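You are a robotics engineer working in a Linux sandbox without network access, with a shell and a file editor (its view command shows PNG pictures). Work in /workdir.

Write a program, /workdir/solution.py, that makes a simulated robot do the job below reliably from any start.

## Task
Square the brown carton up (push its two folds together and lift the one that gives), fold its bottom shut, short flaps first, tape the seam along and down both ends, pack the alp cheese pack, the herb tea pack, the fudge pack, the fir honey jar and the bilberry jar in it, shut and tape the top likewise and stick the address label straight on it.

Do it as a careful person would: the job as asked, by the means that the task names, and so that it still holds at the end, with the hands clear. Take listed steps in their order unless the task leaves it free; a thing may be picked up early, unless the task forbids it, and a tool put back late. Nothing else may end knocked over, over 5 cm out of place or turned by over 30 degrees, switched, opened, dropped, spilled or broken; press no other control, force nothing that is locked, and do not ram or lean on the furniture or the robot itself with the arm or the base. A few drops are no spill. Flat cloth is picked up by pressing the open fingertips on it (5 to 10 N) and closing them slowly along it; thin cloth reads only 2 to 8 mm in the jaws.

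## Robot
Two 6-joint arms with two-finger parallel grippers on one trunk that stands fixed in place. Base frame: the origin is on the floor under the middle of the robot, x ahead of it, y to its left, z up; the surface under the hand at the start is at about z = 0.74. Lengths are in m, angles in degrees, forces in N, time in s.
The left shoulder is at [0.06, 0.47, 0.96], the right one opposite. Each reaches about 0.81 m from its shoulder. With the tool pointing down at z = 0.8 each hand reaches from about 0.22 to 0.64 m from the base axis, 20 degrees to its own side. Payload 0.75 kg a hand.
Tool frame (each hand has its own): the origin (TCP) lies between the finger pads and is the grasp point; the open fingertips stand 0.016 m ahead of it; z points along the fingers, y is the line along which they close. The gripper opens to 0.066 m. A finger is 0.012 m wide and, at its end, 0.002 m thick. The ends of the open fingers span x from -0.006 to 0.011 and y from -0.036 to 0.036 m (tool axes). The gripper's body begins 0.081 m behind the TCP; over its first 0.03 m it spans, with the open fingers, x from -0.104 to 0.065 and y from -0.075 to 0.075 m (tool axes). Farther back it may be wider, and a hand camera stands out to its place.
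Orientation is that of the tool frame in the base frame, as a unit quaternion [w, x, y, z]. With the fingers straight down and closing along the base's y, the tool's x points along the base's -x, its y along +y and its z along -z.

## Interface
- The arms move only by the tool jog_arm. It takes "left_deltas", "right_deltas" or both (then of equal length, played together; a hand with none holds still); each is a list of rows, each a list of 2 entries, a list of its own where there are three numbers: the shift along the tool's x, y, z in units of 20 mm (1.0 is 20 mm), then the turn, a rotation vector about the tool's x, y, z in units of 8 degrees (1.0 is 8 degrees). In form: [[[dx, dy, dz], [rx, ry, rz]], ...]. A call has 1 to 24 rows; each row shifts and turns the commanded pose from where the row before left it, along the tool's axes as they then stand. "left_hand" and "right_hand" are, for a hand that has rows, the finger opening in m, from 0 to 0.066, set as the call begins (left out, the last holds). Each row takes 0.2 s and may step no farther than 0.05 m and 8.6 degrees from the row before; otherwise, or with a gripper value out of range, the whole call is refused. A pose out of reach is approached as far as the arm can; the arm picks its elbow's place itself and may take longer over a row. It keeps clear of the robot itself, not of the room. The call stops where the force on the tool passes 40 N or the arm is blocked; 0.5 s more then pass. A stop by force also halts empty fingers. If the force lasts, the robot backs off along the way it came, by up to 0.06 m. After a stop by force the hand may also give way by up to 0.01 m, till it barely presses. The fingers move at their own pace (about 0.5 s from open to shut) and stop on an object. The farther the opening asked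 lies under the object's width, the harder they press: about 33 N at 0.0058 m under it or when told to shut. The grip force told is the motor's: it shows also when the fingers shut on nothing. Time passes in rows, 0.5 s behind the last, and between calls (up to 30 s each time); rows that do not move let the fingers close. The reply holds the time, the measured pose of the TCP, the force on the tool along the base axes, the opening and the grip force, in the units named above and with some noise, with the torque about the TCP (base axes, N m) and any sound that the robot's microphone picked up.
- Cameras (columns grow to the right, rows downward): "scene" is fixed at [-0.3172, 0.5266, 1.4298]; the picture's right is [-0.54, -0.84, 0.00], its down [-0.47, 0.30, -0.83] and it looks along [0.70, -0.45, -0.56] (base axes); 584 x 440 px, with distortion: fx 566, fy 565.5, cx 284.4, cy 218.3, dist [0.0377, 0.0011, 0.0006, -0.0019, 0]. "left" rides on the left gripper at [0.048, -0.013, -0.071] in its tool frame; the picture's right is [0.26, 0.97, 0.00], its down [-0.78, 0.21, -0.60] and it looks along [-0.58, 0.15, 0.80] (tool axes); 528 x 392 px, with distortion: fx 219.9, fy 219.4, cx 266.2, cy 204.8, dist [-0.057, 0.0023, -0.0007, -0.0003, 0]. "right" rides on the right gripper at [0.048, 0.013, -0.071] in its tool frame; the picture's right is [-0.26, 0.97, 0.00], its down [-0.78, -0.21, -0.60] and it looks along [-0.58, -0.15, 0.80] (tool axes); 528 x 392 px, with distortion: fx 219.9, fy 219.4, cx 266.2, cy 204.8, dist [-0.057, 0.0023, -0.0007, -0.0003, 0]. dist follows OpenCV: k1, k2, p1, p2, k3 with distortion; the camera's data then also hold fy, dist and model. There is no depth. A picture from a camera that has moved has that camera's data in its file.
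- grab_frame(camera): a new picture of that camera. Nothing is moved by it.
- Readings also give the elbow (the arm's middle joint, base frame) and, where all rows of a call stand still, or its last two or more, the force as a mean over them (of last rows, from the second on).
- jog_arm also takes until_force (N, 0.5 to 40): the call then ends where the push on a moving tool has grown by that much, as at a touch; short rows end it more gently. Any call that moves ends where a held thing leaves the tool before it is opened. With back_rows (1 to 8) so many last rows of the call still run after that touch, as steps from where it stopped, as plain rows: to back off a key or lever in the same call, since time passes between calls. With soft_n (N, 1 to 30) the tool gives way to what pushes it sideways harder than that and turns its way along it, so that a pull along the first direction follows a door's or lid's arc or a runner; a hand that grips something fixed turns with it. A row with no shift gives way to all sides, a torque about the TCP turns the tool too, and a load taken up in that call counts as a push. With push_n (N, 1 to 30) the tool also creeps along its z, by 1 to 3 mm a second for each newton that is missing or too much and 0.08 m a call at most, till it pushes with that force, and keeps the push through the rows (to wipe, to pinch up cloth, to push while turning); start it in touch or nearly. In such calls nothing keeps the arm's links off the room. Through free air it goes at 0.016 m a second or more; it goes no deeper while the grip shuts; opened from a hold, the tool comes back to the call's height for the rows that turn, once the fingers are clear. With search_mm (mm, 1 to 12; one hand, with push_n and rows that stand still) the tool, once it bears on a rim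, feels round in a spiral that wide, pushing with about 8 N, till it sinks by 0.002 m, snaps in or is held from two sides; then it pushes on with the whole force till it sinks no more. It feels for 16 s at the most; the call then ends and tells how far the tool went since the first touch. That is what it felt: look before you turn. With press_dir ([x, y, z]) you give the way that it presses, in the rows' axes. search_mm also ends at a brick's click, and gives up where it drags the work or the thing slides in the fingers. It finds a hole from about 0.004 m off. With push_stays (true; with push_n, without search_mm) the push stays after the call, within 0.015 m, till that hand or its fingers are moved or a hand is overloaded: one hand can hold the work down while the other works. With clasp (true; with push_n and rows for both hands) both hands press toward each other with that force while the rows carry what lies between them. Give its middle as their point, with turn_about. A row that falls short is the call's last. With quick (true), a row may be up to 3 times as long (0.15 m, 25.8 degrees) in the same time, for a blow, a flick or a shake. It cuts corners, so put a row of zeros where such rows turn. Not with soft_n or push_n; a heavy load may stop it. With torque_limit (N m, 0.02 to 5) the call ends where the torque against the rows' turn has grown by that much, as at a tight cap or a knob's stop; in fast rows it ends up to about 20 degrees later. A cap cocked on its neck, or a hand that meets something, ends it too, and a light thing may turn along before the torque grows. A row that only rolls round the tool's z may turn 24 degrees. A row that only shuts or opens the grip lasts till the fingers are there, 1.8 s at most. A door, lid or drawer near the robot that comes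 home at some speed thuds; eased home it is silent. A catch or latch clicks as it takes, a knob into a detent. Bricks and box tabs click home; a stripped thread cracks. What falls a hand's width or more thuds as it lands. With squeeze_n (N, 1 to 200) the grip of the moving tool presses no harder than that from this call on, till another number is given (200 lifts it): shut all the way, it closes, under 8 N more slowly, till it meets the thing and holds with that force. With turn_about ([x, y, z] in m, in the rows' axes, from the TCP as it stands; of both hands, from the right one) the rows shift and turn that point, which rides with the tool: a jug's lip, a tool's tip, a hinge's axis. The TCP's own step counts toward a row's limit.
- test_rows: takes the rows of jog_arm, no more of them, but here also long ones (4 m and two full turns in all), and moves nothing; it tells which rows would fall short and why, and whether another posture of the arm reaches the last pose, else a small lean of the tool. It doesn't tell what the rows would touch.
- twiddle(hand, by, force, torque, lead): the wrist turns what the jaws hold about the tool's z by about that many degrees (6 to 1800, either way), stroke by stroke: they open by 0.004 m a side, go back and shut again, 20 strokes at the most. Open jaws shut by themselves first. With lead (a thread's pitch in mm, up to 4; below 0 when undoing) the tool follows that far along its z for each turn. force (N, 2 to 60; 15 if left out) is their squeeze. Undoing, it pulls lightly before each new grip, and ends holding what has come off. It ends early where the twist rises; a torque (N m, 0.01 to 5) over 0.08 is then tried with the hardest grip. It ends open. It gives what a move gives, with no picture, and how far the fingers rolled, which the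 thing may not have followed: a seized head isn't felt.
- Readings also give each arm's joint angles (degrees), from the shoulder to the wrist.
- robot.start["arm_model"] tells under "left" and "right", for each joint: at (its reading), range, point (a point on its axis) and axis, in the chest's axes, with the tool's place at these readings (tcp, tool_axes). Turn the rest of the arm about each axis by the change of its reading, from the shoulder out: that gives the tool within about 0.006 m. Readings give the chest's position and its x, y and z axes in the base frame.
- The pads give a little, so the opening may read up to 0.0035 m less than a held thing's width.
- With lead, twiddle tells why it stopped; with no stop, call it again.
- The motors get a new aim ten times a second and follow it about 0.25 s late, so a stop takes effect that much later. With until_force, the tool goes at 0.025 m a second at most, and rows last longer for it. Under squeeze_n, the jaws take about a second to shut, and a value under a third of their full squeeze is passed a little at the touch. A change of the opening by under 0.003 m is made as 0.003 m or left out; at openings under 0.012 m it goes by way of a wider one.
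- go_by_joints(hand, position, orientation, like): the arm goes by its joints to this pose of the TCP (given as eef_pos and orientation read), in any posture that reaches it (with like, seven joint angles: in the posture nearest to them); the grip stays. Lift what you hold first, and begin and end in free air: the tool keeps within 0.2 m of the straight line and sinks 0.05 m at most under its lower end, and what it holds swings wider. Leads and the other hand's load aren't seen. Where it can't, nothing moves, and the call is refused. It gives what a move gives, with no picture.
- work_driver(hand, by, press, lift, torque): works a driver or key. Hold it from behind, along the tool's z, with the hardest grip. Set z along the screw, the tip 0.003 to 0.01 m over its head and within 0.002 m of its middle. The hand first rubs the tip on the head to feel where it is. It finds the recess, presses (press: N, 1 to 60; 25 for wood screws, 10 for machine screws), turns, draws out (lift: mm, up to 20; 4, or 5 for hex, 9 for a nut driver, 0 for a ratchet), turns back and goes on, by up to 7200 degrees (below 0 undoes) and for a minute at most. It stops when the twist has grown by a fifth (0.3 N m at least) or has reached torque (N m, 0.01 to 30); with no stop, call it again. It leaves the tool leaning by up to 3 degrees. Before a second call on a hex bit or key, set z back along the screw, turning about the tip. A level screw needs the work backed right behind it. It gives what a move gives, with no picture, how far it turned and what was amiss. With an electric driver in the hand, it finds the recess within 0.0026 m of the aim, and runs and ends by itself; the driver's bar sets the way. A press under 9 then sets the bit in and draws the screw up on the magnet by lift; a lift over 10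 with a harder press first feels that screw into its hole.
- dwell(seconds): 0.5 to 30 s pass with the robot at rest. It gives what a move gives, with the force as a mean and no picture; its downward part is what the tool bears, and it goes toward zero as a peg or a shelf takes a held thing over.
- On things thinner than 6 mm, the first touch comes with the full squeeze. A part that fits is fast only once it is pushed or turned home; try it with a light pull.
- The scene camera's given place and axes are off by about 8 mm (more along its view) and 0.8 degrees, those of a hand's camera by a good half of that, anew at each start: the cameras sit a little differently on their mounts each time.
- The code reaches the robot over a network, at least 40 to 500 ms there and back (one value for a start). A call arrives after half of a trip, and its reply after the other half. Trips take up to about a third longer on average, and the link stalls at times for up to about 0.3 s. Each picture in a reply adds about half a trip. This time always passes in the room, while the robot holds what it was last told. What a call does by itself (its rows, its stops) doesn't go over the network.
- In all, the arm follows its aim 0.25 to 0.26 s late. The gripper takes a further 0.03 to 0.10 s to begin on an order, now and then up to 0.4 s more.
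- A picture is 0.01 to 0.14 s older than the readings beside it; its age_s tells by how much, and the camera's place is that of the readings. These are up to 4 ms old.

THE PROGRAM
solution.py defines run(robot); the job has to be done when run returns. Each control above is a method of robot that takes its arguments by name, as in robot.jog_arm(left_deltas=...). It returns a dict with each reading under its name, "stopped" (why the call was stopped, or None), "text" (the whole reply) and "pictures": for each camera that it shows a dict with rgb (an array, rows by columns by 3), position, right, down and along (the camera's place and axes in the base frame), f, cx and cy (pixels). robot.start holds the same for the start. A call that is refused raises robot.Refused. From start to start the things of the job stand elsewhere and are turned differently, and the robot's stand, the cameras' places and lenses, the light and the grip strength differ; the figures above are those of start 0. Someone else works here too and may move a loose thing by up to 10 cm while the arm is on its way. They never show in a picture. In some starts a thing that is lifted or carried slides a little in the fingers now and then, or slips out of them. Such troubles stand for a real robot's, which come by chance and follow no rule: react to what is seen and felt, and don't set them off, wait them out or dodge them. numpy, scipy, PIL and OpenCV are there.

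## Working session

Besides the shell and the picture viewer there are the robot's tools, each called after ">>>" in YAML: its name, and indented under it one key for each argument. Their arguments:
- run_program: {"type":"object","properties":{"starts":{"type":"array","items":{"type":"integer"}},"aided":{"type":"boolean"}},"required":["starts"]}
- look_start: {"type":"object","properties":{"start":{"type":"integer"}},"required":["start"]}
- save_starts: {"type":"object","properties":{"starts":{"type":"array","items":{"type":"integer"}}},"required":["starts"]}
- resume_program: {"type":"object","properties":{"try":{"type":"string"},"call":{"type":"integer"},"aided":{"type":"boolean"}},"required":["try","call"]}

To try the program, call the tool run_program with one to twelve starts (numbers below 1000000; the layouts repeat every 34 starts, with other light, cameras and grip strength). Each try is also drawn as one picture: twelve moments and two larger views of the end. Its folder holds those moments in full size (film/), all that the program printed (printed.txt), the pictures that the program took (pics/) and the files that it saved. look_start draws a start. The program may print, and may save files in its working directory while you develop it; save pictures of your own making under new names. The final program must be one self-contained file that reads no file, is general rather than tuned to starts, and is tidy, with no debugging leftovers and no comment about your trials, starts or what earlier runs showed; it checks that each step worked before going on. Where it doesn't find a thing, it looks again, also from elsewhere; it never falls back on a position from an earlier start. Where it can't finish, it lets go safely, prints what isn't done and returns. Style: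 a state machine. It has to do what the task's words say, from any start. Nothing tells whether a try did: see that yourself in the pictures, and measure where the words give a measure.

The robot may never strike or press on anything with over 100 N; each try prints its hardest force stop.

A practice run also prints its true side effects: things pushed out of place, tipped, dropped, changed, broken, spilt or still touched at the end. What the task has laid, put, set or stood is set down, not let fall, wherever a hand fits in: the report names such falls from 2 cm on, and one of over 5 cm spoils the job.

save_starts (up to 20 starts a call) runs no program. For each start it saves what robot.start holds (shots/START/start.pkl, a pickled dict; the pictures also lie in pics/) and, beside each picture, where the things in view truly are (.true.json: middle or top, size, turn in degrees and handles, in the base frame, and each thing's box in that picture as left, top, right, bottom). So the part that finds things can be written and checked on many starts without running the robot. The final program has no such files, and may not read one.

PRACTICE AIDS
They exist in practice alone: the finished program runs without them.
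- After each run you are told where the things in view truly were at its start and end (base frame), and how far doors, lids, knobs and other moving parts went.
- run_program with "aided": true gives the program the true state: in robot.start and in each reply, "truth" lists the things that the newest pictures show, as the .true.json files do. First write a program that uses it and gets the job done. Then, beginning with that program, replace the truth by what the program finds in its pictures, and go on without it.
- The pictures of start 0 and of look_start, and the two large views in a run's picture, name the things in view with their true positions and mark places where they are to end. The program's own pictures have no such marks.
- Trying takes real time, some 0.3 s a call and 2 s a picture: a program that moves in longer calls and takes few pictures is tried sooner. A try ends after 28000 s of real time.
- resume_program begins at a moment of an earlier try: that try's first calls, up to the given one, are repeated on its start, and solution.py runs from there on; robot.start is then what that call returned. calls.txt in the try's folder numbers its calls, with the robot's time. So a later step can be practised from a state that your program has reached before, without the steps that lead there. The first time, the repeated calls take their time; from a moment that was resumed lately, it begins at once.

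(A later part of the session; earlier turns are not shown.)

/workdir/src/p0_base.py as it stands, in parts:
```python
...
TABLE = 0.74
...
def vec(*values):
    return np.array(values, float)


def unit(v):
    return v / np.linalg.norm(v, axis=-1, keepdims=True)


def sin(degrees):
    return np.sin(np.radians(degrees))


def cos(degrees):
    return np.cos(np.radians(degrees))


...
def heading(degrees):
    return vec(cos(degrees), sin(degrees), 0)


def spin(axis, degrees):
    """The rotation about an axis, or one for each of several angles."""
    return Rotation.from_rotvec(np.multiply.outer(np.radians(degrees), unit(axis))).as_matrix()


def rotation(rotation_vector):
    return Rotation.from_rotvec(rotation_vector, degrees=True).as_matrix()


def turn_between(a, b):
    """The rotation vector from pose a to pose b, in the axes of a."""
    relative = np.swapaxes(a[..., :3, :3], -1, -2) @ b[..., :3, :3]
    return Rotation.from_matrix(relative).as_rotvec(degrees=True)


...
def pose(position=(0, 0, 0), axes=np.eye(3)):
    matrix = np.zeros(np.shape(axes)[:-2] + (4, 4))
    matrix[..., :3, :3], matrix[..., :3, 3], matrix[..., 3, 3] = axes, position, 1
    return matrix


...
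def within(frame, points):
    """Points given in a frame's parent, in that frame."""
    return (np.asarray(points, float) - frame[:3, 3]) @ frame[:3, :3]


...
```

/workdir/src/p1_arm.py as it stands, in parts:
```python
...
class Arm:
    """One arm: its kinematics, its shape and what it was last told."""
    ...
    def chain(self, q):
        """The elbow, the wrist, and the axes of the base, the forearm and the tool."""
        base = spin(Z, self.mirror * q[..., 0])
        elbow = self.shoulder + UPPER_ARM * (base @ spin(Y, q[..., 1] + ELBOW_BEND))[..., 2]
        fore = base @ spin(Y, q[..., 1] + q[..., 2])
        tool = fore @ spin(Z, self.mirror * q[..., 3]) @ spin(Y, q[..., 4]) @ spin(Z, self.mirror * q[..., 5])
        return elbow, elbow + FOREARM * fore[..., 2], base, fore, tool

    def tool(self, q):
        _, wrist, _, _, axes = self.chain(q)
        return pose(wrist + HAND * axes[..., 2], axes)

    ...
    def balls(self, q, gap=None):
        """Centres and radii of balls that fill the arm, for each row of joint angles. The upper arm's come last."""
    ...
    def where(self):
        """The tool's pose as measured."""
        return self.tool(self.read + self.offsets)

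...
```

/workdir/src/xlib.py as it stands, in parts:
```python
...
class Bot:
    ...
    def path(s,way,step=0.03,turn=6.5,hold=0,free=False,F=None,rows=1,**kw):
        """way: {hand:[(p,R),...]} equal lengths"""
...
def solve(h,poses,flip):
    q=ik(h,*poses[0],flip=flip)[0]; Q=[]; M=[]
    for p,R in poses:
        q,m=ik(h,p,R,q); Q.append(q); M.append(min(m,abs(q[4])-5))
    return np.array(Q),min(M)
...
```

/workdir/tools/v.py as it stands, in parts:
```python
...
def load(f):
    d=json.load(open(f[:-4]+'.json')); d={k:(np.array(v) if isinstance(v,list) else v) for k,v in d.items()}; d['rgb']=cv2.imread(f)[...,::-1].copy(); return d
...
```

View /workdir/tmp/m.png

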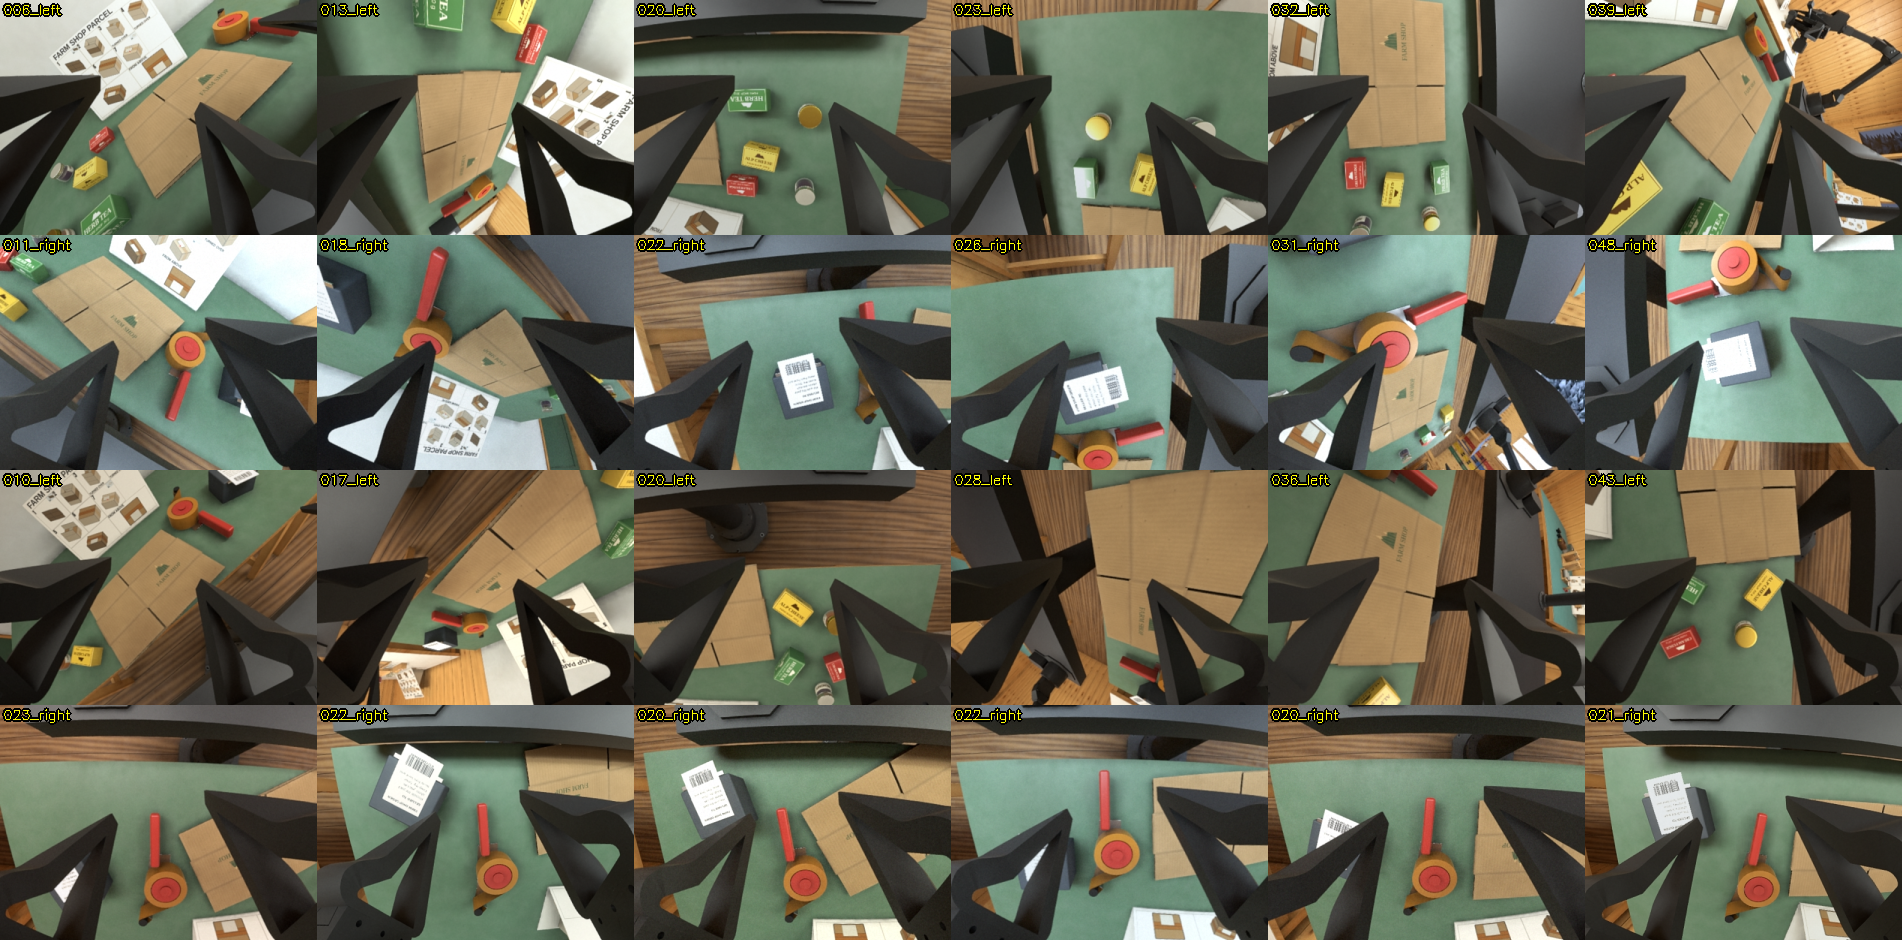

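```bash
cd /workdir; cat > src/p2_eye.py <<'EOF'

# ---------------------------------------------------------------- seeing

# Colours as ranges of log(R/G), log(B/G) and log(G), each measured from the colour of the table.
COLOURS = {
    "table": ((-0.13, -0.13, -1.5), (0.13, 0.13, 0.8)),
    "card": ((0.3, -2.5, -1.6), (1.25, 0.05, 1.2)),
}


class Camera:
    def __init__(self, name, arm=None):
        self.name, self.arm = name, arm
        self.correction = np.zeros(6)       # how it sits off its given place: a shift and a rotation vector
        self.table_colour = np.zeros(3)


def nudge(error):
    return pose(error[:3], rotation(error[3:]))


class View:
    """An undistorted picture, where it was taken from, and which parts of it the arms hide."""

    def __init__(self, camera, picture, arms, gaps):
        self.camera = camera
        self.focus = vec(picture["f"], picture.get("fy", picture["f"]))
        self.centre = vec(picture["cx"], picture["cy"])
        matrix = np.eye(3)
        matrix[[0, 1], [0, 1]], matrix[:2, 2] = self.focus, self.centre
        self.rgb = cv2.undistort(np.ascontiguousarray(picture["rgb"]), matrix, vec(*picture.get("dist", [0] * 5)))
        self.mount = pose(picture["position"], Rotation.from_matrix(
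            np.column_stack([picture["right"], picture["down"], picture["along"]])).as_matrix())
        if camera.arm:
            self.read = camera.arm.read
            self.mount = np.linalg.inv(camera.arm.tool(self.read)) @ self.mount
        hidden = cv2.dilate((self.rgb.max(2) == 0).astype(np.uint8), np.ones((3, 3)))
        for arm, gap in zip(arms, gaps):
            self.blank_out(hidden, arm, gap)
        self.open = (hidden == 0).astype(np.float32)
        self.maps = {}

    def blank_out(self, hidden, arm, gap):
        if arm is self.camera.arm:
            for side in (-1, 1):
                outline = [(a * width, side * (gap / 2 + y), z) for z, width, thick in FINGER_OUTLINE
                           for a in (-1, 1) for y in (-0.003, thick)]
                local = within(self.mount, outline)
                local[:, 2] = np.maximum(local[:, 2], 0.004)
                cv2.fillConvexPoly(hidden, cv2.convexHull(self.pixels(local).astype(np.int32)), 1)
            return
        centres, radii = arm.balls(arm.read + arm.offsets, gap)
        for point, radius in zip(within(self.frame(), centres[0]), radii + 0.012):
            if point[2] > 0.03:
                size = self.focus[0] * radius * np.linalg.norm(point) / point[2] ** 2
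                cv2.circle(hidden, self.pixels(point).astype(int).tolist(), int(min(size, 300)), 1, -1)

    def frame(self, offsets=None, correction=None):
        camera = self.camera
        placed = self.mount @ nudge(camera.correction if correction is None else correction)
        if camera.arm:
            return camera.arm.tool(self.read + (camera.arm.offsets if offsets is None else offsets)) @ placed
        return placed

    def pixels(self, local):
        return local[..., :2] / np.maximum(local[..., 2:], 1e-3) * self.focus + self.centre

    def rays(self, pixels):
        return np.column_stack([(pixels - self.centre) / self.focus, np.ones(len(pixels))])

    @staticmethod
    def sample(image, pixels):
        return map_coordinates(image, [pixels[..., 1], pixels[..., 0]], order=1)

    def tones(self):
        logs = np.log(cv2.GaussianBlur(self.rgb.astype(np.float32), (0, 0), 0.7) + 4)
        red, green, blue = np.moveaxis(logs, 2, 0)
        return np.dstack([red - green, blue - green, green]) - self.camera.table_colour.astype(np.float32)

    def likeness(self, colour):
        """How well each pixel fits a named colour, from 0 to 1."""
        if colour not in self.maps:
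            low, high = np.array(COLOURS[colour], np.float32)
            tones = self.tones()
            inside = np.minimum(tones - low, high - tones) / np.array([0.12, 0.12, 0.3], np.float32)
            self.maps[colour] = np.clip(inside.min(2) + 0.5, 0, 1)
        return self.maps[colour]

    def seen(self, colour, points):
        """The likeness at points in the room, and whether each of them is in plain view."""
        local = within(self.frame(), points)
        pixels = self.pixels(local)
        return self.sample(self.likeness(colour), pixels), (self.sample(self.open, pixels) > 0.9) & (local[..., 2] > 0.03)


FINGER_OUTLINE = [(0.019, 0.011, 0.005), (-0.04, 0.032, 0.028), (-0.058, 0.034, 0.03)]


def balance(camera, views):
    """Learns the colour of the table in a camera's pictures, against which all other colours are judged."""
    camera.table_colour = np.zeros(3)
    tones = np.concatenate([view.tones()[view.open > 0][::7] for view in views if view.camera is camera])
    camera.table_colour = np.median(tones[(tones[:, 0] + tones[:, 1] < -0.28) & (tones[:, 2] > 3.7)], 0)


# A shape is an array of parallelograms, each given by a corner and the two sides that leave it.

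def placed(frame, shape):
    moved = shape @ frame[:3, :3].T
    moved[:, 0] += frame[:3, 3]
    return moved


def plate(low, high):
    """A level rectangle at the height of high."""
    return np.array([[(low[0], low[1], high[2]), (high[0] - low[0], 0, 0), (0, high[1] - low[1], 0)]], float)


def cuboid(low, high):
    low, sides = vec(*low), np.diag(vec(*high) - low)
    return np.array([(low + far * sides[k], sides[k - 1], sides[k - 2]) for k in range(3) for far in (0, 1)])


def disc(x, y, z, radius):
    rim = np.array([(x, y, z) + radius * 1.013 * heading(a) for a in np.arange(17) * 22.5])
    return np.array([(rim[k], rim[k + 1] - rim[k], rim[k + 9] - rim[k]) for k in range(8)])


def cylinder(radius, low, high):
    rim = np.array([radius * 1.013 * heading(a) + low * Z for a in np.arange(17) * 22.5])
    return np.concatenate([disc(0, 0, high, radius), [(a, b - a, (high - low) * Z) for a, b in zip(rim, rim[1:])]])


def first_hit(shape, rays):
    """The depth at which each ray from the origin first meets a shape."""
    corner, a, b = shape[:, 0], shape[:, 1], shape[:, 2]
    normal = np.cross(a, b)
    scale = (normal * normal).sum(1, keepdims=True)
    depth = (corner * normal).sum(1) / (rays @ normal.T + 1e-15)
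    hit = depth > 0
    for dual in np.cross(b, normal) / scale, np.cross(normal, a) / scale:
        hit &= np.abs(depth * (rays @ dual.T) - (corner * dual).sum(1) - 0.5) <= 0.5
    return np.where(hit, depth, np.inf).min(1)


def rim_marks(shape, spacing):
    """Marks along the sides of all faces: the face, and the weights of its corner and sides for place and way."""
    faces, places, ways = [], [], []
    for face, sides in enumerate(np.linalg.norm(shape[:, 1:], axis=2)):
        for k, far in itertools.product((0, 1), (0, 1)):
            count = int(sides[k] / spacing) + 1
            weights = np.ones((count, 3))
            weights[:, 1 + k], weights[:, 2 - k] = (np.arange(count) + 0.5) / count, far
            faces += [face] * count
            places.append(weights)
            ways += [np.eye(3)[1 + k]] * count
    return np.array(faces), np.vstack(places), np.array(ways)


def find_edges(view, frame, shape, marks, colour, reach, hiders, creases):
    """Pairs the marks on a shape's outline (and creases) with edges in a picture.

    Returns the marks in view, the outward normal at each, how far out its edge lies, and the trust in that.
    """
    faces, places, ways = marks
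    shape = placed(np.linalg.inv(frame), shape)
    local = np.einsum("nk,nkj->nj", places, shape[faces])
    pixels = view.pixels(local)
    way = view.pixels(local + 0.001 * unit(np.einsum("nk,nkj->nj", ways, shape[faces]))) - pixels
    index = np.flatnonzero((local[:, 2] > 0.04) & (view.sample(view.open, pixels) > 0.9)
                           & (np.linalg.norm(way, axis=1) > 0.0003 * view.focus[0] / np.abs(local[:, 2])))
    depth, pixels, normals = local[index, 2], pixels[index], unit(way[index])[:, ::-1] * (1, -1)
    ahead, behind = (np.isfinite(first_hit(shape, view.rays(pixels + k * normals))) for k in (0.7, -0.7))
    normals[ahead] *= -1
    outline = ahead != behind
    keep = outline & np.isinf(first_hit(shape, view.rays(pixels + 3.5 * normals)))
    if creases:
        keep |= ahead & behind & (first_hit(shape, view.rays(pixels)) > depth - 0.008)
    if len(hiders):
        nearer = [first_hit(placed(np.linalg.inv(frame), hiders), view.rays(pixels + k * normals)) for k in (-3, 3)]
        keep &= np.minimum(*nearer) > depth
    index, depth, pixels, normals, outline = index[keep], depth[keep], pixels[keep], normals[keep], outline[keep]
    if not len(index):
        return index, normals, np.zeros(0), np.zeros(0), outline
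    span = int(np.clip(reach * view.focus[0] / np.median(depth), 3, 45))
    steps = np.arange(-span - 3, span + 4)
    lines = pixels[:, None] + steps[:, None] * normals[:, None]
    like, clear = view.sample(view.likeness(colour), lines), view.sample(view.open, lines) > 0.9
    rgb = np.stack([view.sample(view.rgb[..., k].astype(np.float32), lines) for k in range(3)], -1) + 10
    slope = np.linalg.norm(rgb[:, 2:] - rgb[:, :-2], axis=2) / np.linalg.norm(rgb[:, 1:-1], axis=2)
    inner, outer = (like[:, :-6] + like[:, 1:-5]) / 2, (like[:, 5:-1] + like[:, 6:]) / 2
    strength = np.minimum(slope[:, 2:-2] / 0.15, 1)
    trust = np.where(outline[:, None], np.maximum(inner - outer, 0) * np.sqrt(strength), 0.6 * strength * inner * outer)
    trust *= clear[:, :-6] & clear[:, 6:] & (slope[:, 2:-2] >= np.maximum(slope[:, 1:-3], slope[:, 3:-1]))
    best = np.argmax(trust * (1 - 0.5 * (steps[3:-3] / span) ** 2) * (1 + slope[:, 2:-2]), 1)
    rows = np.arange(len(index))
    before, peak, after = (slope[rows, best + k] for k in (1, 2, 3))
    offsets = steps[best + 3] + np.clip(0.5 * (after - before) / (2 * peak - before - after + 1e-6), -0.5, 0.5)
    return index, normals, offsets, np.where(trust[rows, best] > 0.25, trust[rows, best], 0), outline


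@dataclass
class Fit:
    values: np.ndarray
    spread: np.ndarray      # the standard deviation of each value
    support: float          # the share of the outline in view that lies on an edge
    marks: int              # how many marks of the outline are in view


SLACK = vec(0.002, 0.002, 0.002, 0.35, 0.35, 0.35)


def fit(views, model, colour, start, spread, reach=0.03, spacing=0.008, hiders=(), creases=False, place=None):
    """Finds the values for which the shape model(values) best matches the edges in some views.

    start and spread are what is known beforehand, and reach is how far off the shape may be at first.
    place(view, values) gives the cameras' poses where those are sought too. Each view may also slip a little.
    """
    values, spread = vec(*start), vec(*spread)
    slips = np.zeros((len(views), 6))
    marks = faces, places, _ = rim_marks(model(values), spacing)
    for span in np.r_[np.geomspace(reach, 0.003, 3 + int(reach / 0.008)), 0.003]:
        trials = values + np.vstack([np.zeros(len(values)), np.diag(spread * 0.01)])
        shapes = np.array([model(trial) for trial in trials])
        stiffness, pull = np.eye(len(values)), (start - values) / spread
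        found, outline_marks, updates = 0, 0, []
        for view, slip in zip(views, slips):
            frames = np.array([place(view, trial) for trial in trials] if place else [view.frame()]) @ nudge(slip)
            index, normals, offsets, trust, outline = find_edges(view, frames[0], shapes[0], marks, colour, span,
                                                                 hiders, creases and span < 0.012)
            points = np.einsum("nk,tnkj->tnj", places[index], shapes[:, faces[index]])
            local = (points - frames[:, None, :3, 3]) @ frames[:, :3, :3]
            local = np.concatenate([local, [within(nudge(step), local[0]) for step in np.diag(SLACK * 0.01)]])
            pixels = view.pixels(local)
            slopes = ((pixels[1:] - pixels[0]) * normals).sum(2) / 0.01
            tolerance = np.maximum(0.4 * span * view.focus[0] / local[0, :, 2], 0.8)
            weights = trust / (1 + (offsets / tolerance) ** 2) ** 2 / (2 * tolerance ** 2)
            normal, right = (slopes * weights) @ slopes.T, (slopes * weights) @ offsets
            own = np.linalg.inv(normal[-6:, -6:] + np.eye(6))
            coupling, own_pull = normal[:-6, -6:], right[-6:] - slip / SLACK
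            stiffness += normal[:-6, :-6] - coupling @ own @ coupling.T
            pull += right[:-6] - coupling @ own @ own_pull
            updates.append((own, coupling, own_pull))
            found += (outline & (trust > 0) & (np.abs(offsets) < 2)).sum()
            outline_marks += outline.sum()
        step = np.linalg.solve(stiffness, pull)
        values = values + step * spread
        slips += [own @ (own_pull - step @ coupling) * SLACK for own, coupling, own_pull in updates]
    return Fit(values, np.sqrt(np.diag(np.linalg.inv(stiffness))) * spread, found / (outline_marks + 10), outline_marks)


CELL = 0.005
GRID = np.stack(np.meshgrid(np.arange(0.05, 0.86, CELL), np.arange(-0.8, 0.8, CELL), 0, indexing="ij"), -1)[:, :, 0]


def plan_view(views, colour, height):
    """The likeness to a colour over a level grid, as all views that see each cell agree on it."""
    total, count = 0, 0
    for view in views:
        like, clear = view.seen(colour, GRID + height * Z)
        rays = GRID + height * Z - view.frame()[:3, 3]
        weight = clear * unit(rays)[..., 2] ** 4
        total, count = total + weight * like, count + weight
    return (total / (count + 0.02)).astype(np.float32), count > 0.02


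def spot(views, colour, shape, yaws, border=0.02, region=True):
    """Where a shape's footprint best covers a colour with none of it around: x, y, yaw and a score up to 1."""
    like = plan_view(views, colour, TABLE + shape[:, 0, 2].max())[0]
    corners = shape[:, None, 0] + vec((0, 0), (1, 0), (1, 1), (0, 1)) @ shape[:, 1:]
    size = int((np.linalg.norm(corners[..., :2], axis=-1).max() + border) / CELL) + 1
    best = np.zeros(4)
    for yaw in yaws:
        inside = np.zeros((2 * size + 1,) * 2, np.uint8)
        for face in (corners @ spin(Z, yaw).T)[..., 1::-1] / CELL + size:
            cv2.fillConvexPoly(inside, np.round(face).astype(np.int32), 1)
        around = cv2.dilate(inside, np.ones((3, 3)), iterations=int(border / CELL)) - inside
        kernel = (inside / inside.sum() - around / around.sum()).astype(np.float32)
        score = cv2.filter2D(like, -1, kernel, borderType=cv2.BORDER_CONSTANT) * region
        cell = np.unravel_index(score.argmax(), score.shape)
        if score[cell] > best[3]:
            best = vec(*GRID[cell][:2], yaw, score[cell])
    return best


def on_table(x, y, yaw):
    return pose((x, y, TABLE), spin(Z, yaw))

EOF
cat > src/p3_things.py <<'EOF'

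# ---------------------------------------------------------------- the things

HALF_LENGTH, HALF_WIDTH, FLAP, BOARD = 0.12175, 0.08675, 0.086, 0.0035
HINGES = vec(0.052, 0.056, 0.052, 0.056)        # from the middle of the walls: end, side, end, side


def panels(starts, ends, upper, lower):
    """The outer faces of four walls, anticlockwise round z, then of their upper and their lower flaps."""
    along = ends - starts
    outward = np.cross(unit(along), Z)
    faces = [(starts + BOARD / 2 * outward - HINGES[:, None] * Z, along, 2 * HINGES[:, None] * Z)]
    for up, angles in (Z, upper[:, None]), (-Z, lower[:, None]):
        normal = cos(angles) * outward + sin(angles) * up
        faces.append((starts + 0.003 * unit(along) + HINGES[:, None] * up + BOARD / 2 * normal,
                      along - 0.006 * unit(along), FLAP * (cos(angles) * up - sin(angles) * outward)))
    return np.concatenate([np.stack(face, 1) for face in faces])


# The carton's axes when it lies with its bottom toward the robot.
LYING = np.column_stack([-Y, Z, -X])
FLAT = placed(pose(axes=LYING), panels(
    vec((0.035, 0.0022, 0), (0.205, 0.0123, 0), (-0.035, 0.0118, 0), (-0.205, 0.0018, 0)),
    vec((0.205, 0.0082, 0), (-0.035, 0.0123, 0), (-0.205, 0.0058, 0), (0.035, 0.0018, 0)), np.zeros(4), np.zeros(4)))


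def calibrate(views, cameras, guess):
    """Finds the flat carton, and with it the errors of the arms' readings and of the cameras' places."""
    def share(camera, values):
        first = 3 + 12 * cameras.index(camera)
        return values[first:first + 6], values[first + 6:first + 12]

    spread = [0.03, 0.03, 5]
    for camera in cameras:
        spread += [3] * 6 + [0.003] * 3 + [0.4] * 3 if camera.arm else [1e-3] * 6 + [0.006] * 3 + [0.6] * 3
    result = fit(views, lambda values: placed(on_table(*values[:3]), FLAT), "card",
                 np.r_[guess, np.zeros(12 * len(cameras))], spread, reach=0.06,
                 place=lambda view, values: view.frame(*share(view.camera, values)))
    for camera in cameras:
        offsets, camera.correction = share(camera, result.values)
        if camera.arm:
            camera.arm.offsets = offsets
    return result

EOF
cat > tools/off.py <<'EOF'
"""offline access to a run's pictures"""
import sys,glob,json,pickle,time,os
exec(''.join(open(f).read() for f in sorted(glob.glob('/workdir/src/p[0-9]_*.py'))))
np.set_printoptions(precision=3,suppress=True,linewidth=220)
def rawpic(f):
    d=json.load(open(f[:-4]+'.json')); d['rgb']=cv2.imread(f)[...,::-1].copy(); return d
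class Rig:
    def __init__(s,run):
        s.dir=f'/workdir/runs/{run}'; s.shots=pickle.load(open(s.dir+'/shots.pkl','rb'))
        files=sorted((f for f in glob.glob(s.dir+'/pics/*.png') if not os.path.basename(f).startswith('000_')),key=lambda f:int(os.path.basename(f).split('_')[0]))
        s.files=files[len(files)-len(s.shots):]
        s.arms=[Arm('left'),Arm('right')]; s.cams=[Camera('left',s.arms[0]),Camera('right',s.arms[1]),Camera('scene')]
        s.truth={t['name']:t for e in s.shots for t in e['truth'] or []}
    def view(s,k):
        e=s.shots[k]
        for a,q,l in zip(s.arms,e['read'],e['load']): a.read=q; a.load=l
        v=View([c for c in s.cams if c.name==e['cam']][0],rawpic(s.files[k]),s.arms,e['gap']); v.truth={t['name']:t for t in e['truth'] or []}; v.n=e['n']; return v
def flat_true(T):
    c=T['brown carton']; a=c['yaw']+90; return np.r_[(vec(*c['centre'])-0.085*heading(a+90))[:2],a]
def draw(v,shapes,colour=None,col=(255,0,255)):
    im=v.rgb[...,::-1].copy()
    if colour: im=(im*(0.35+0.65*v.likeness(colour)[...,None])).astype(np.uint8)
    im[(v.open==0)&(np.indices(v.open.shape).sum(0)%4==0)]=(160,60,0)
    for sh in shapes:
        f,p,w=rim_marks(sh,0.006); loc=placed(np.linalg.inv(v.frame()),sh); P=np.einsum('nk,nkj->nj',p,loc[f]); u=v.pixels(P)
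        ok=(P[:,2]>0.02)&(first_hit(loc,v.rays(u))>P[:,2]-0.006)
        for x,y in u[ok]:
            if 0<=x<im.shape[1]-1 and 0<=y<im.shape[0]-1: cv2.circle(im,(int(round(x*8)),int(round(y*8))),7,col,-1,cv2.LINE_AA,3)
    return im
def sheet(ims,cols,scale=0.6,name='/workdir/tmp/m.png'):
    w,h=int(528*scale),int(392*scale); ims=[cv2.resize(i,(w,h),interpolation=cv2.INTER_AREA) for i in ims]; ims+=[ims[0]*0]*(-len(ims)%cols)
    cv2.imwrite(name,np.vstack([np.hstack(ims[i:i+cols]) for i in range(0,len(ims),cols)]))
EOF
cat > tmp/t1.py <<'EOF'
exec(open('/workdir/tools/off.py').read())
out={}
for st in (0,4,8,13,19,20,21,26):
    r=Rig(f'044_start{st}'); V=[r.view(k) for k in range(len(r.shots))]; t0=time.time()
    for c in r.cams: balance(c,V)
    g=spot(V,'card',FLAT,range(-50,51,5),0.03); t1=time.time()
    f=calibrate(V,r.cams,g[:3]); T=flat_true(r.truth)
    print(st,'spot',g-np.r_[T,0],'fit',f.values[:3]-T,f'{f.support:.2f}',f.marks,f'{t1-t0:.1f} {time.time()-t1:.1f}s','L',r.arms[0].offsets.round(1),'R',r.arms[1].offsets.round(1))
    out[st]=([a.offsets for a in r.arms],[(c.correction,c.table_colour) for c in r.cams],f.values[:3])
    if st==19: sheet([draw(v,[placed(on_table(*f.values[:3]),FLAT)],'card') for v in V[:8]+V[12:20]],4,0.8)
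pickle.dump(out,open('/workdir/tmp/cal.pkl','wb'))
EOF
python3 tmp/t1.py
```

```text
0 spot [-0.001 -0.001 -2.     0.751] fit [-0.    -0.001  0.454] 0.92 2772 0.9 1.7s L [-0.5 -0.1 -0.6  0.6  2.4  1.6] R [ 0.3 -0.2  0.3 -0.2 -0.8 -1.2]
4 spot [ 0.011 -0.011  3.     0.661] fit [ 0.003  0.003 -0.168] 0.77 2665 0.8 1.7s L [-0.7 -0.4  0.8  0.  -0.9 -3.4] R [-1.3 -0.5  0.4  3.  -1.  -0.9]
8 spot [ 0.004  0.013 -1.     0.702] fit [-0.004 -0.003  0.104] 0.86 2450 0.8 1.7s L [-0.3 -0.2 -0.  -0.1  2.4 -0.5] R [ 0.8 -0.1  0.2 -2.4  0.9  1.5]
13 spot [0.006 0.001 0.    0.783] fit [-0.004 -0.004 -0.864] 0.97 2760 0.9 1.7s L [ 0.4  0.1 -0.2  0.4  0.1 -0.6] R [-0.5 -0.1  0.3 -0.7  2.2 -2. ]
19 spot [ 0.004 -0.008  0.     0.593] fit [0.005 0.004 0.319] 0.73 2666 0.9 1.8s L [ 0.2  0.5 -0.5 -2.4 -0.4 -1.1] R [ 0.2  0.5 -0.4 -0.3 -2.3  0.7]
20 spot [ 0.    -0.006  1.     0.715] fit [0.002 0.001 0.44 ] 0.91 2596 0.9 1.8s L [ 0.8  0.4 -0.5 -2.8  0.5 -2.9] R [-1.  -0.2 -0.   2.   0.8  3.9]
21 spot [ 0.016 -0.005 -2.     0.638] fit [ 0.006 -0.    -0.146] 0.87 2665 0.8 1.8s L [-1.9  0.1 -0.3  3.9 -0.3  0.4] R [-0.2  0.1 -0.4  0.9 -1.5 -1.5]
26 spot [0.001 0.002 2.    0.746] fit [ 0.003 -0.005 -0.715] 0.96 2706 0.8 1.6s L [-1.3  0.3 -0.6  3.5  0.2 -1.5] R [ 0.3  0.5 -0.2 -2.  -0.3  0.1]
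```

View /workdir/tmp/m.png

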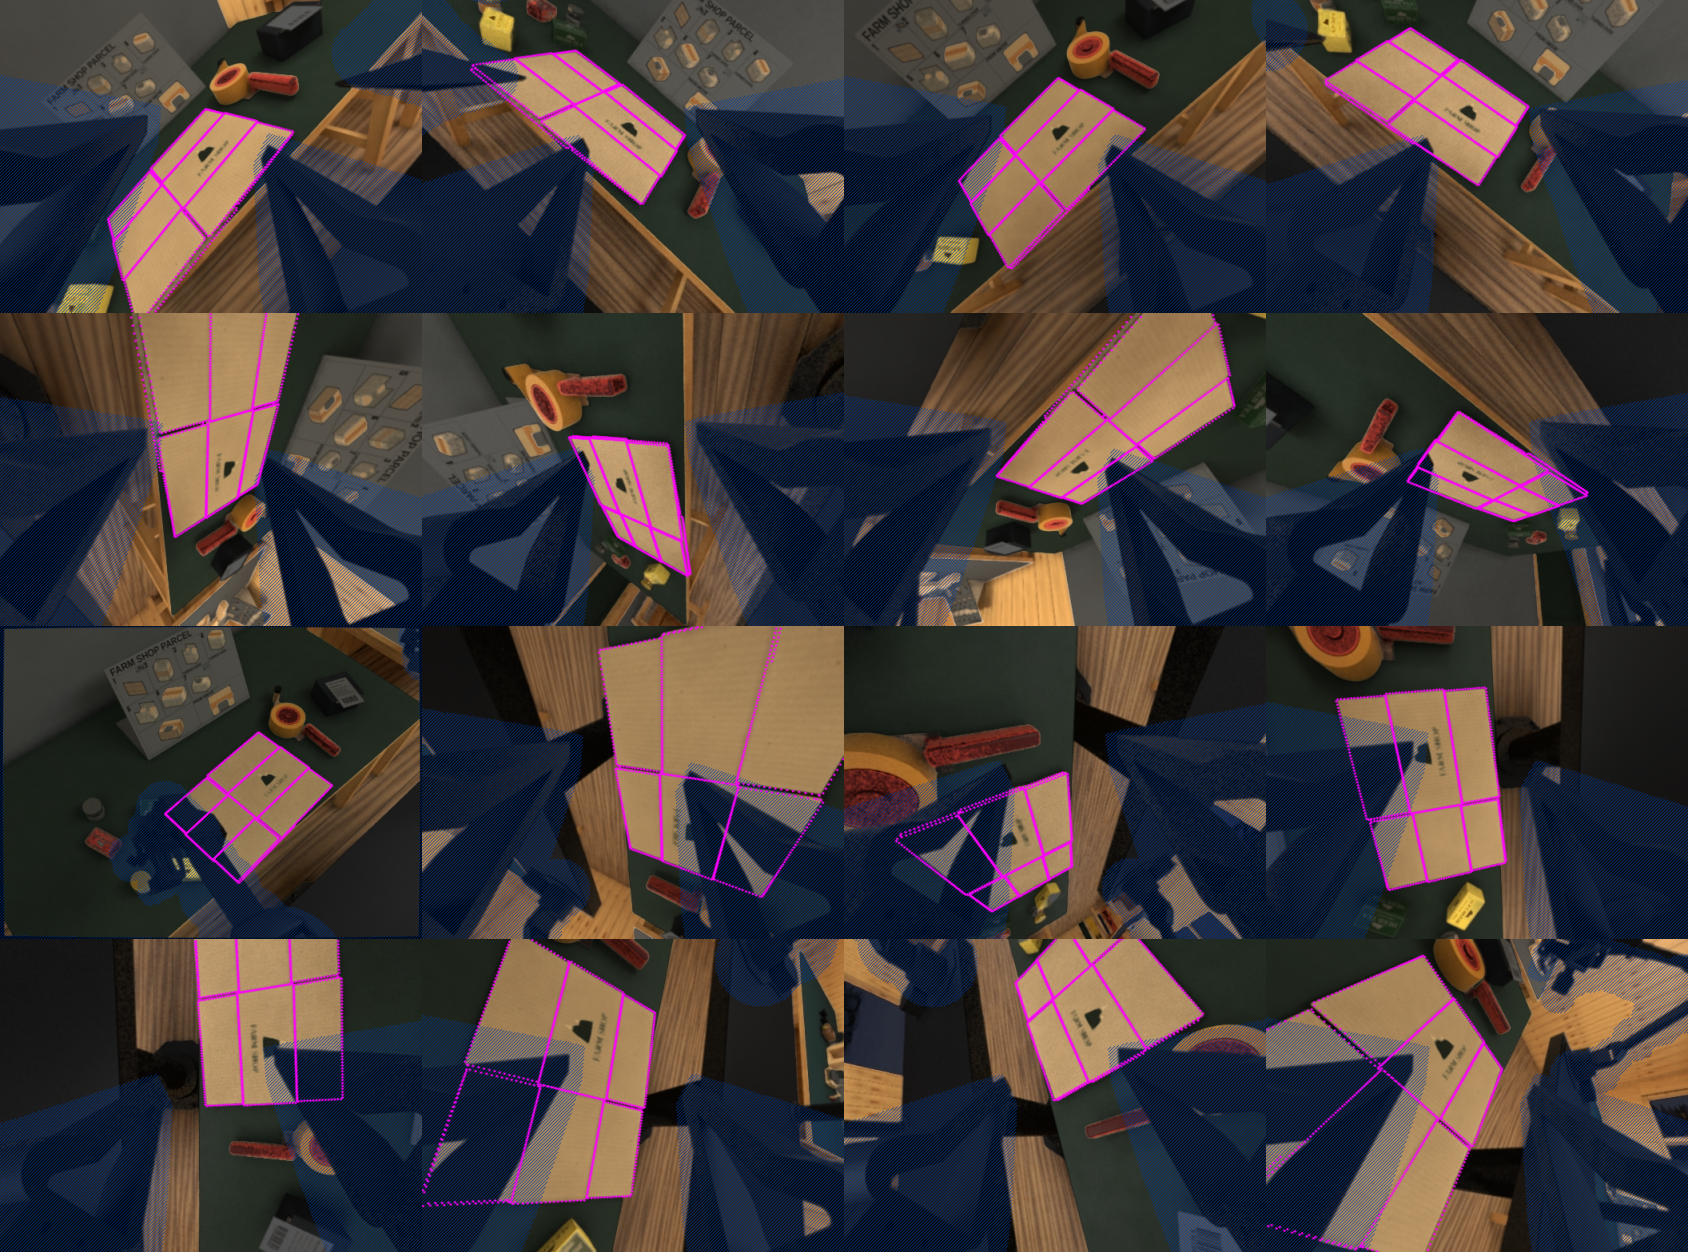

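```bash
cd /workdir; cat > tmp/t2.py <<'EOF'
exec(open('/workdir/tools/off.py').read())
from scipy.optimize import least_squares
cal=pickle.load(open('/workdir/tmp/cal.pkl','rb'))
def grav(a,q):
    e,w,base,fore,tool=a.chain(q); s=a.shoulder
    ax=np.array([a.mirror*Z,base[:,1],base[:,1],a.mirror*fore[:,2],(fore@spin(Z,a.mirror*q[3]))[:,1],a.mirror*tool[:,2]]); pv=np.array([s,s,e,w,w,w]); t=np.zeros(6)
    for m,c,n in((0.8,(s+e)/2,2),(0.7,(e+w)/2,3),(0.75,w+tool@vec(-0.01,0,0.08),6)): t[:n]+=(np.cross(ax,c-pv)@vec(0,0,-9.81*m))[:n]
    return t
D=[]
for st in cal:
    r=Rig(f'044_start{st}')
    for a,o in zip(r.arms,cal[st][0]): a.offsets=o
    for c,(k,t) in zip(r.cams,cal[st][1]): c.correction,c.table_colour=k,t
    V=[r.view(k) for k in range(len(r.shots))]; T=flat_true(r.truth); sh=placed(on_table(*cal[st][2]),FLAT)
    keep=SLACK.copy(); SLACK[:]*=0.01
    for v in V:
        if not v.camera.arm: continue
        f=fit([v],lambda x:sh,'card',np.zeros(6),[0.01]*3+[2]*3,reach=0.008,place=lambda v,x:v.frame()@nudge(x))
        if f.spread[3:].max()<0.25: D.append((st,v.camera.arm,v.read,v.mount,np.linalg.inv(on_table(*cal[st][2]))@v.frame()@nudge(f.values),f.values,T))
    SLACK[:]=keep
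print(len(D),'slip rms',np.sqrt((np.array([d[5] for d in D])**2).mean(0))*[1e3,1e3,1e3,1,1,1])
S=list(cal); 
for mode in('none','lin','sign','both'):
    def res(x):
        out=[]
        for st,a,q,mount,seen,_,T in D:
            y=x[10+27*S.index(st):][:27]; z=y[3+12*(a.name=='right'):][:12]; g=G[id(q)]
            dq=z[:6].copy()
            if mode in('lin','both'): dq[1:]+=x[:5]*g[1:]
            if mode in('sign','both'): dq[1:]+=x[5:10]*np.tanh(g[1:]/vec(.3,.2,.05,.05,.02))
            c=a.tool(q+dq)@mount@nudge(z[6:]*[.001,.001,.001,1,1,1]); w=on_table(*(T+y[:3]*[.001,.001,1]))@seen
            out+=[*((c[:3,3]-w[:3,3])/0.0015),*(turn_between(c,w)/0.3)]
        return np.r_[out,x[:10]/3,x[10:]/np.tile([30,30,5]+([3]*6+[3]*3+[.4]*3)*2,len(S))]
    G={id(d[2]):grav(d[1],d[2]) for d in D}
    x=np.zeros(10+27*len(S))
    for it in range(2):
        r0=res(x); J=np.array([(res(x+1e-3*e)-r0)/1e-3 for e in np.eye(len(x))]).T; x=x-np.linalg.lstsq(J,r0,rcond=None)[0]
    r=res(x)[:6*len(D)].reshape(-1,6); y=x[10:].reshape(-1,27)
    print(mode,x[:10].round(2),'rms',(r.std(0)*[1.5,1.5,1.5,.3,.3,.3]).round(2),'carton err',np.sqrt((y[:,:3]**2).mean(0)).round(1),'dq rms',np.sqrt((np.r_[y[:,3:9],y[:,15:21]]**2).mean(0)).round(1),'mean',np.r_[y[:,3:9],y[:,15:21]].mean(0).round(1))
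EOF
python3 tmp/t2.py
cat > tmp/t3.py <<'EOF'
exec(open('/workdir/tools/off.py').read())
cal=pickle.load(open('/workdir/tmp/cal.pkl','rb')); out={}
for st in cal:
    r=Rig(f'044_start{st}')
    for a,o in zip(r.arms,cal[st][0]): a.offsets=o
    for c,(k,t) in zip(r.cams,cal[st][1]): c.correction,c.table_colour=k,t
    V=[r.view(k) for k in range(len(r.shots))]; T=flat_true(r.truth); fix=on_table(*cal[st][2])@np.linalg.inv(on_table(*T))
    def F(n): t=r.truth[n]; return fix@on_table(*t['centre'][:2],t['yaw'])
    items={'card':placed(on_table(*cal[st][2]),plate((-.12,-.18),(.12,.18,.01)))}
    for n in('alp cheese pack','herb tea pack','fudge pack','fir honey jar','bilberry jar','address label'):
        s=vec(*r.truth[n]['size']); h=0.075 if 'label' in n else s[2]; m=0.3 if 'jar' in n else 0.42
        items[n+' top']=placed(F(n),plate(-s*m,(*(s*m)[:2],h)))
        if 'label' not in n: items[n+' side']=placed(F(n),cylinder(0.022,0.008,0.034)[8:] if 'jar' in n else cuboid((*(-s*.42)[:2],0.006),(*(s*.42)[:2],h-0.01))[:4])
    g=F('red tape gun')@pose((0.141,-0.051,0)); items['handle']=placed(g,plate((-.28,.028),(-.19,.04,.042))); items['disc']=placed(g,disc(-.112,.061,.057,.025)); items['roll']=placed(g,plate((-.069,.055),(-.062,.067,.055)))
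    items['feeder']=placed(F('label feeder'),plate((-.045,.036),(.045,.05,.075))); items['table']=placed(on_table(0.5,0.56,0),plate((-.05,-.01),(.05,.01,0)))
    rng=np.random.default_rng(0)
    for v in V:
        t=v.tones()
        for n,sh in items.items():
            k=rng.integers(len(sh),size=60); P=sh[k,0]+rng.random((60,1))*sh[k,1]+rng.random((60,1))*sh[k,2]; loc=within(v.frame(),P); u=v.pixels(loc)
            ok=(v.sample(v.open,u)>.9)&(loc[:,2]>.03)&(loc[:,2]<(0.42 if v.camera.arm else 3))
            if 'side' in n: ok&=np.isinf(first_hit(placed(np.linalg.inv(v.frame()),placed(F(n[:-5]),plate(-vec(*r.truth[n[:-5]]['size'])*.6,vec(*r.truth[n[:-5]]['size'])*(.6,.6,1)))),v.rays(u)))
            if ok.sum()>15: out.setdefault(n,[]).append(np.stack([v.sample(t[...,c],u[ok]) for c in range(3)],1))
for n,L in out.items():
    a=np.vstack(L); print(f'{n:22s}',len(L),*[np.percentile(a[:,c],[3,15,50,85,97]).round(2) for c in range(3)])
print(np.array([[t for k,t in cal[st][1]] for st in cal]).reshape(-1,9).round(2))
EOF
python3 tmp/t3.py
```

```text
10 slip rms [1.533 0.768 1.246 0.141 0.196 0.155]
none [0. 0. 0. 0. 0. 0. 0. 0. 0. 0.] rms [0.47 0.8  0.72 0.08 0.04 0.11] carton err [4.8 1.7 0.8] dq rms [0.8 0.4 0.3 1.2 0.9 0.9] mean [ 0.2 -0.1  0.1 -0.  -0.  -0.3]
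lin [-0.11  0.35 -0.28 -0.67  0.26 -0.   -0.    0.    0.    0.  ] rms [0.46 0.74 0.51 0.08 0.05 0.1 ] carton err [3.9 3.1 0.7] dq rms [0.8 0.5 0.4 1.2 0.9 0.9] mean [ 0.2  0.  -0.1 -0.  -0.1 -0.3]
sign [ 0.    0.    0.    0.    0.   -0.31  0.41  0.05  0.46 -0.03] rms [0.46 0.79 0.71 0.08 0.04 0.11] carton err [4.5 2.2 0.8] dq rms [0.8 0.4 0.2 1.2 0.9 0.9] mean [ 0.2 -0.   0.  -0.   0.  -0.3]
both [-0.09  0.44 -0.46 -1.14 -0.03  0.03 -0.58  0.07  1.12  0.07] rms [0.46 0.71 0.48 0.07 0.05 0.1 ] carton err [3.9 2.7 0.8] dq rms [0.8 0.5 0.3 1.2 0.9 0.9] mean [ 0.1  0.  -0.  -0.   0.1 -0.3]
card                   140 [0.35 0.38 0.39 0.41 0.43] [-0.15 -0.14 -0.12 -0.11 -0.09] [-0.17  0.01  0.16  0.24  0.3 ]
alp cheese pack top    70 [0.19 0.25 0.35 0.39 0.44] [-0.88 -0.77 -0.6  -0.15  0.18] [-0.08  0.25  0.47  0.62  0.71]
fudge pack top         70 [0.3  0.61 0.91 1.19 1.33] [-0.07  0.    0.07  0.14  0.22] [-0.73 -0.56 -0.23  0.17  0.62]
fir honey jar side     21 [0.21 0.31 0.47 0.58 0.65] [-0.91 -0.43 -0.18 -0.01  0.06] [-0.65 -0.53 -0.34 -0.12  0.2 ]
handle                 63 [0.62 0.81 1.13 1.23 1.27] [0.01 0.04 0.08 0.16 0.19] [-0.77 -0.66 -0.45 -0.08  0.16]
fudge pack side        20 [0.43 0.72 1.09 1.2  1.28] [-0.12 -0.07  0.02  0.08  0.1 ] [-1.24 -1.09 -0.9  -0.4   0.01]
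fir honey jar top      44 [0.2  0.28 0.4  0.46 0.5 ] [-0.76 -0.73 -0.64 -0.37  0.06] [-0.37 -0.07  0.13  0.54  0.71]
bilberry jar top       50 [0.16 0.21 0.24 0.3  0.36] [0.02 0.07 0.1  0.23 0.25] [-0.05  0.17  0.41  0.73  0.8 ]
bilberry jar side      26 [0.12 0.18 0.24 0.29 0.34] [-0.01  0.06  0.11  0.19  0.26] [-0.87 -0.67 -0.28  0.05  0.37]
disc                   56 [0.85 1.1  1.2  1.28 1.38] [-0.09 -0.01  0.07  0.1   0.15] [-1.02 -0.74 -0.58 -0.41 -0.16]
alp cheese pack side   18 [0.33 0.35 0.39 0.42 0.44] [-0.9  -0.83 -0.75 -0.66 -0.54] [-0.62 -0.34 -0.1   0.17  0.32]
herb tea pack top      50 [-0.26 -0.21 -0.06  0.07  0.17] [-0.35 -0.29 -0.14  0.01  0.14] [-0.09  0.1   0.25  0.45  0.57]
roll                   42 [0.56 0.6  0.71 1.03 1.19] [-0.7  -0.62 -0.43 -0.19  0.04] [-0.77 -0.59 -0.17  0.02  0.16]
table                  20 [-0.03 -0.02 -0.01  0.01  0.11] [-0.02 -0.01  0.01  0.03  0.04] [-0.09 -0.01  0.04  0.12  0.24]
address label top      27 [0.16 0.18 0.21 0.25 0.27] [0.13 0.16 0.21 0.24 0.26] [0.28 0.47 0.6  0.71 0.79]
feeder                 25 [0.13 0.14 0.16 0.18 0.22] [0.2  0.23 0.25 0.26 0.28] [-0.54 -0.38 -0.25 -0.1   0.21]
herb tea pack side     19 [-0.3  -0.22 -0.16 -0.    0.1 ] [-0.36 -0.31 -0.24 -0.08  0.  ] [-0.63 -0.48 -0.25 -0.02  0.19]
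[[-0.16 -0.24  4.79 -0.15 -0.23  4.76 -0.15 -0.28  4.68]
 [-0.19 -0.21  4.89 -0.23 -0.21  4.93 -0.22 -0.2   4.77]
 [-0.23 -0.24  4.74 -0.2  -0.26  4.85 -0.24 -0.26  4.79]
 [-0.2  -0.22  4.89 -0.19 -0.23  4.84 -0.19 -0.24  5.08]
 [-0.17 -0.26  4.75 -0.18 -0.23  4.86 -0.22 -0.25  4.59]
 [-0.26 -0.16  4.84 -0.27 -0.13  5.01 -0.31 -0.12  4.75]
 [-0.21 -0.15  4.98 -0.26 -0.15  4.86 -0.21 -0.18  4.95]
 [-0.19 -0.25  4.75 -0.21 -0.21  4.86 -0.24 -0.23  4.7 ]]
```

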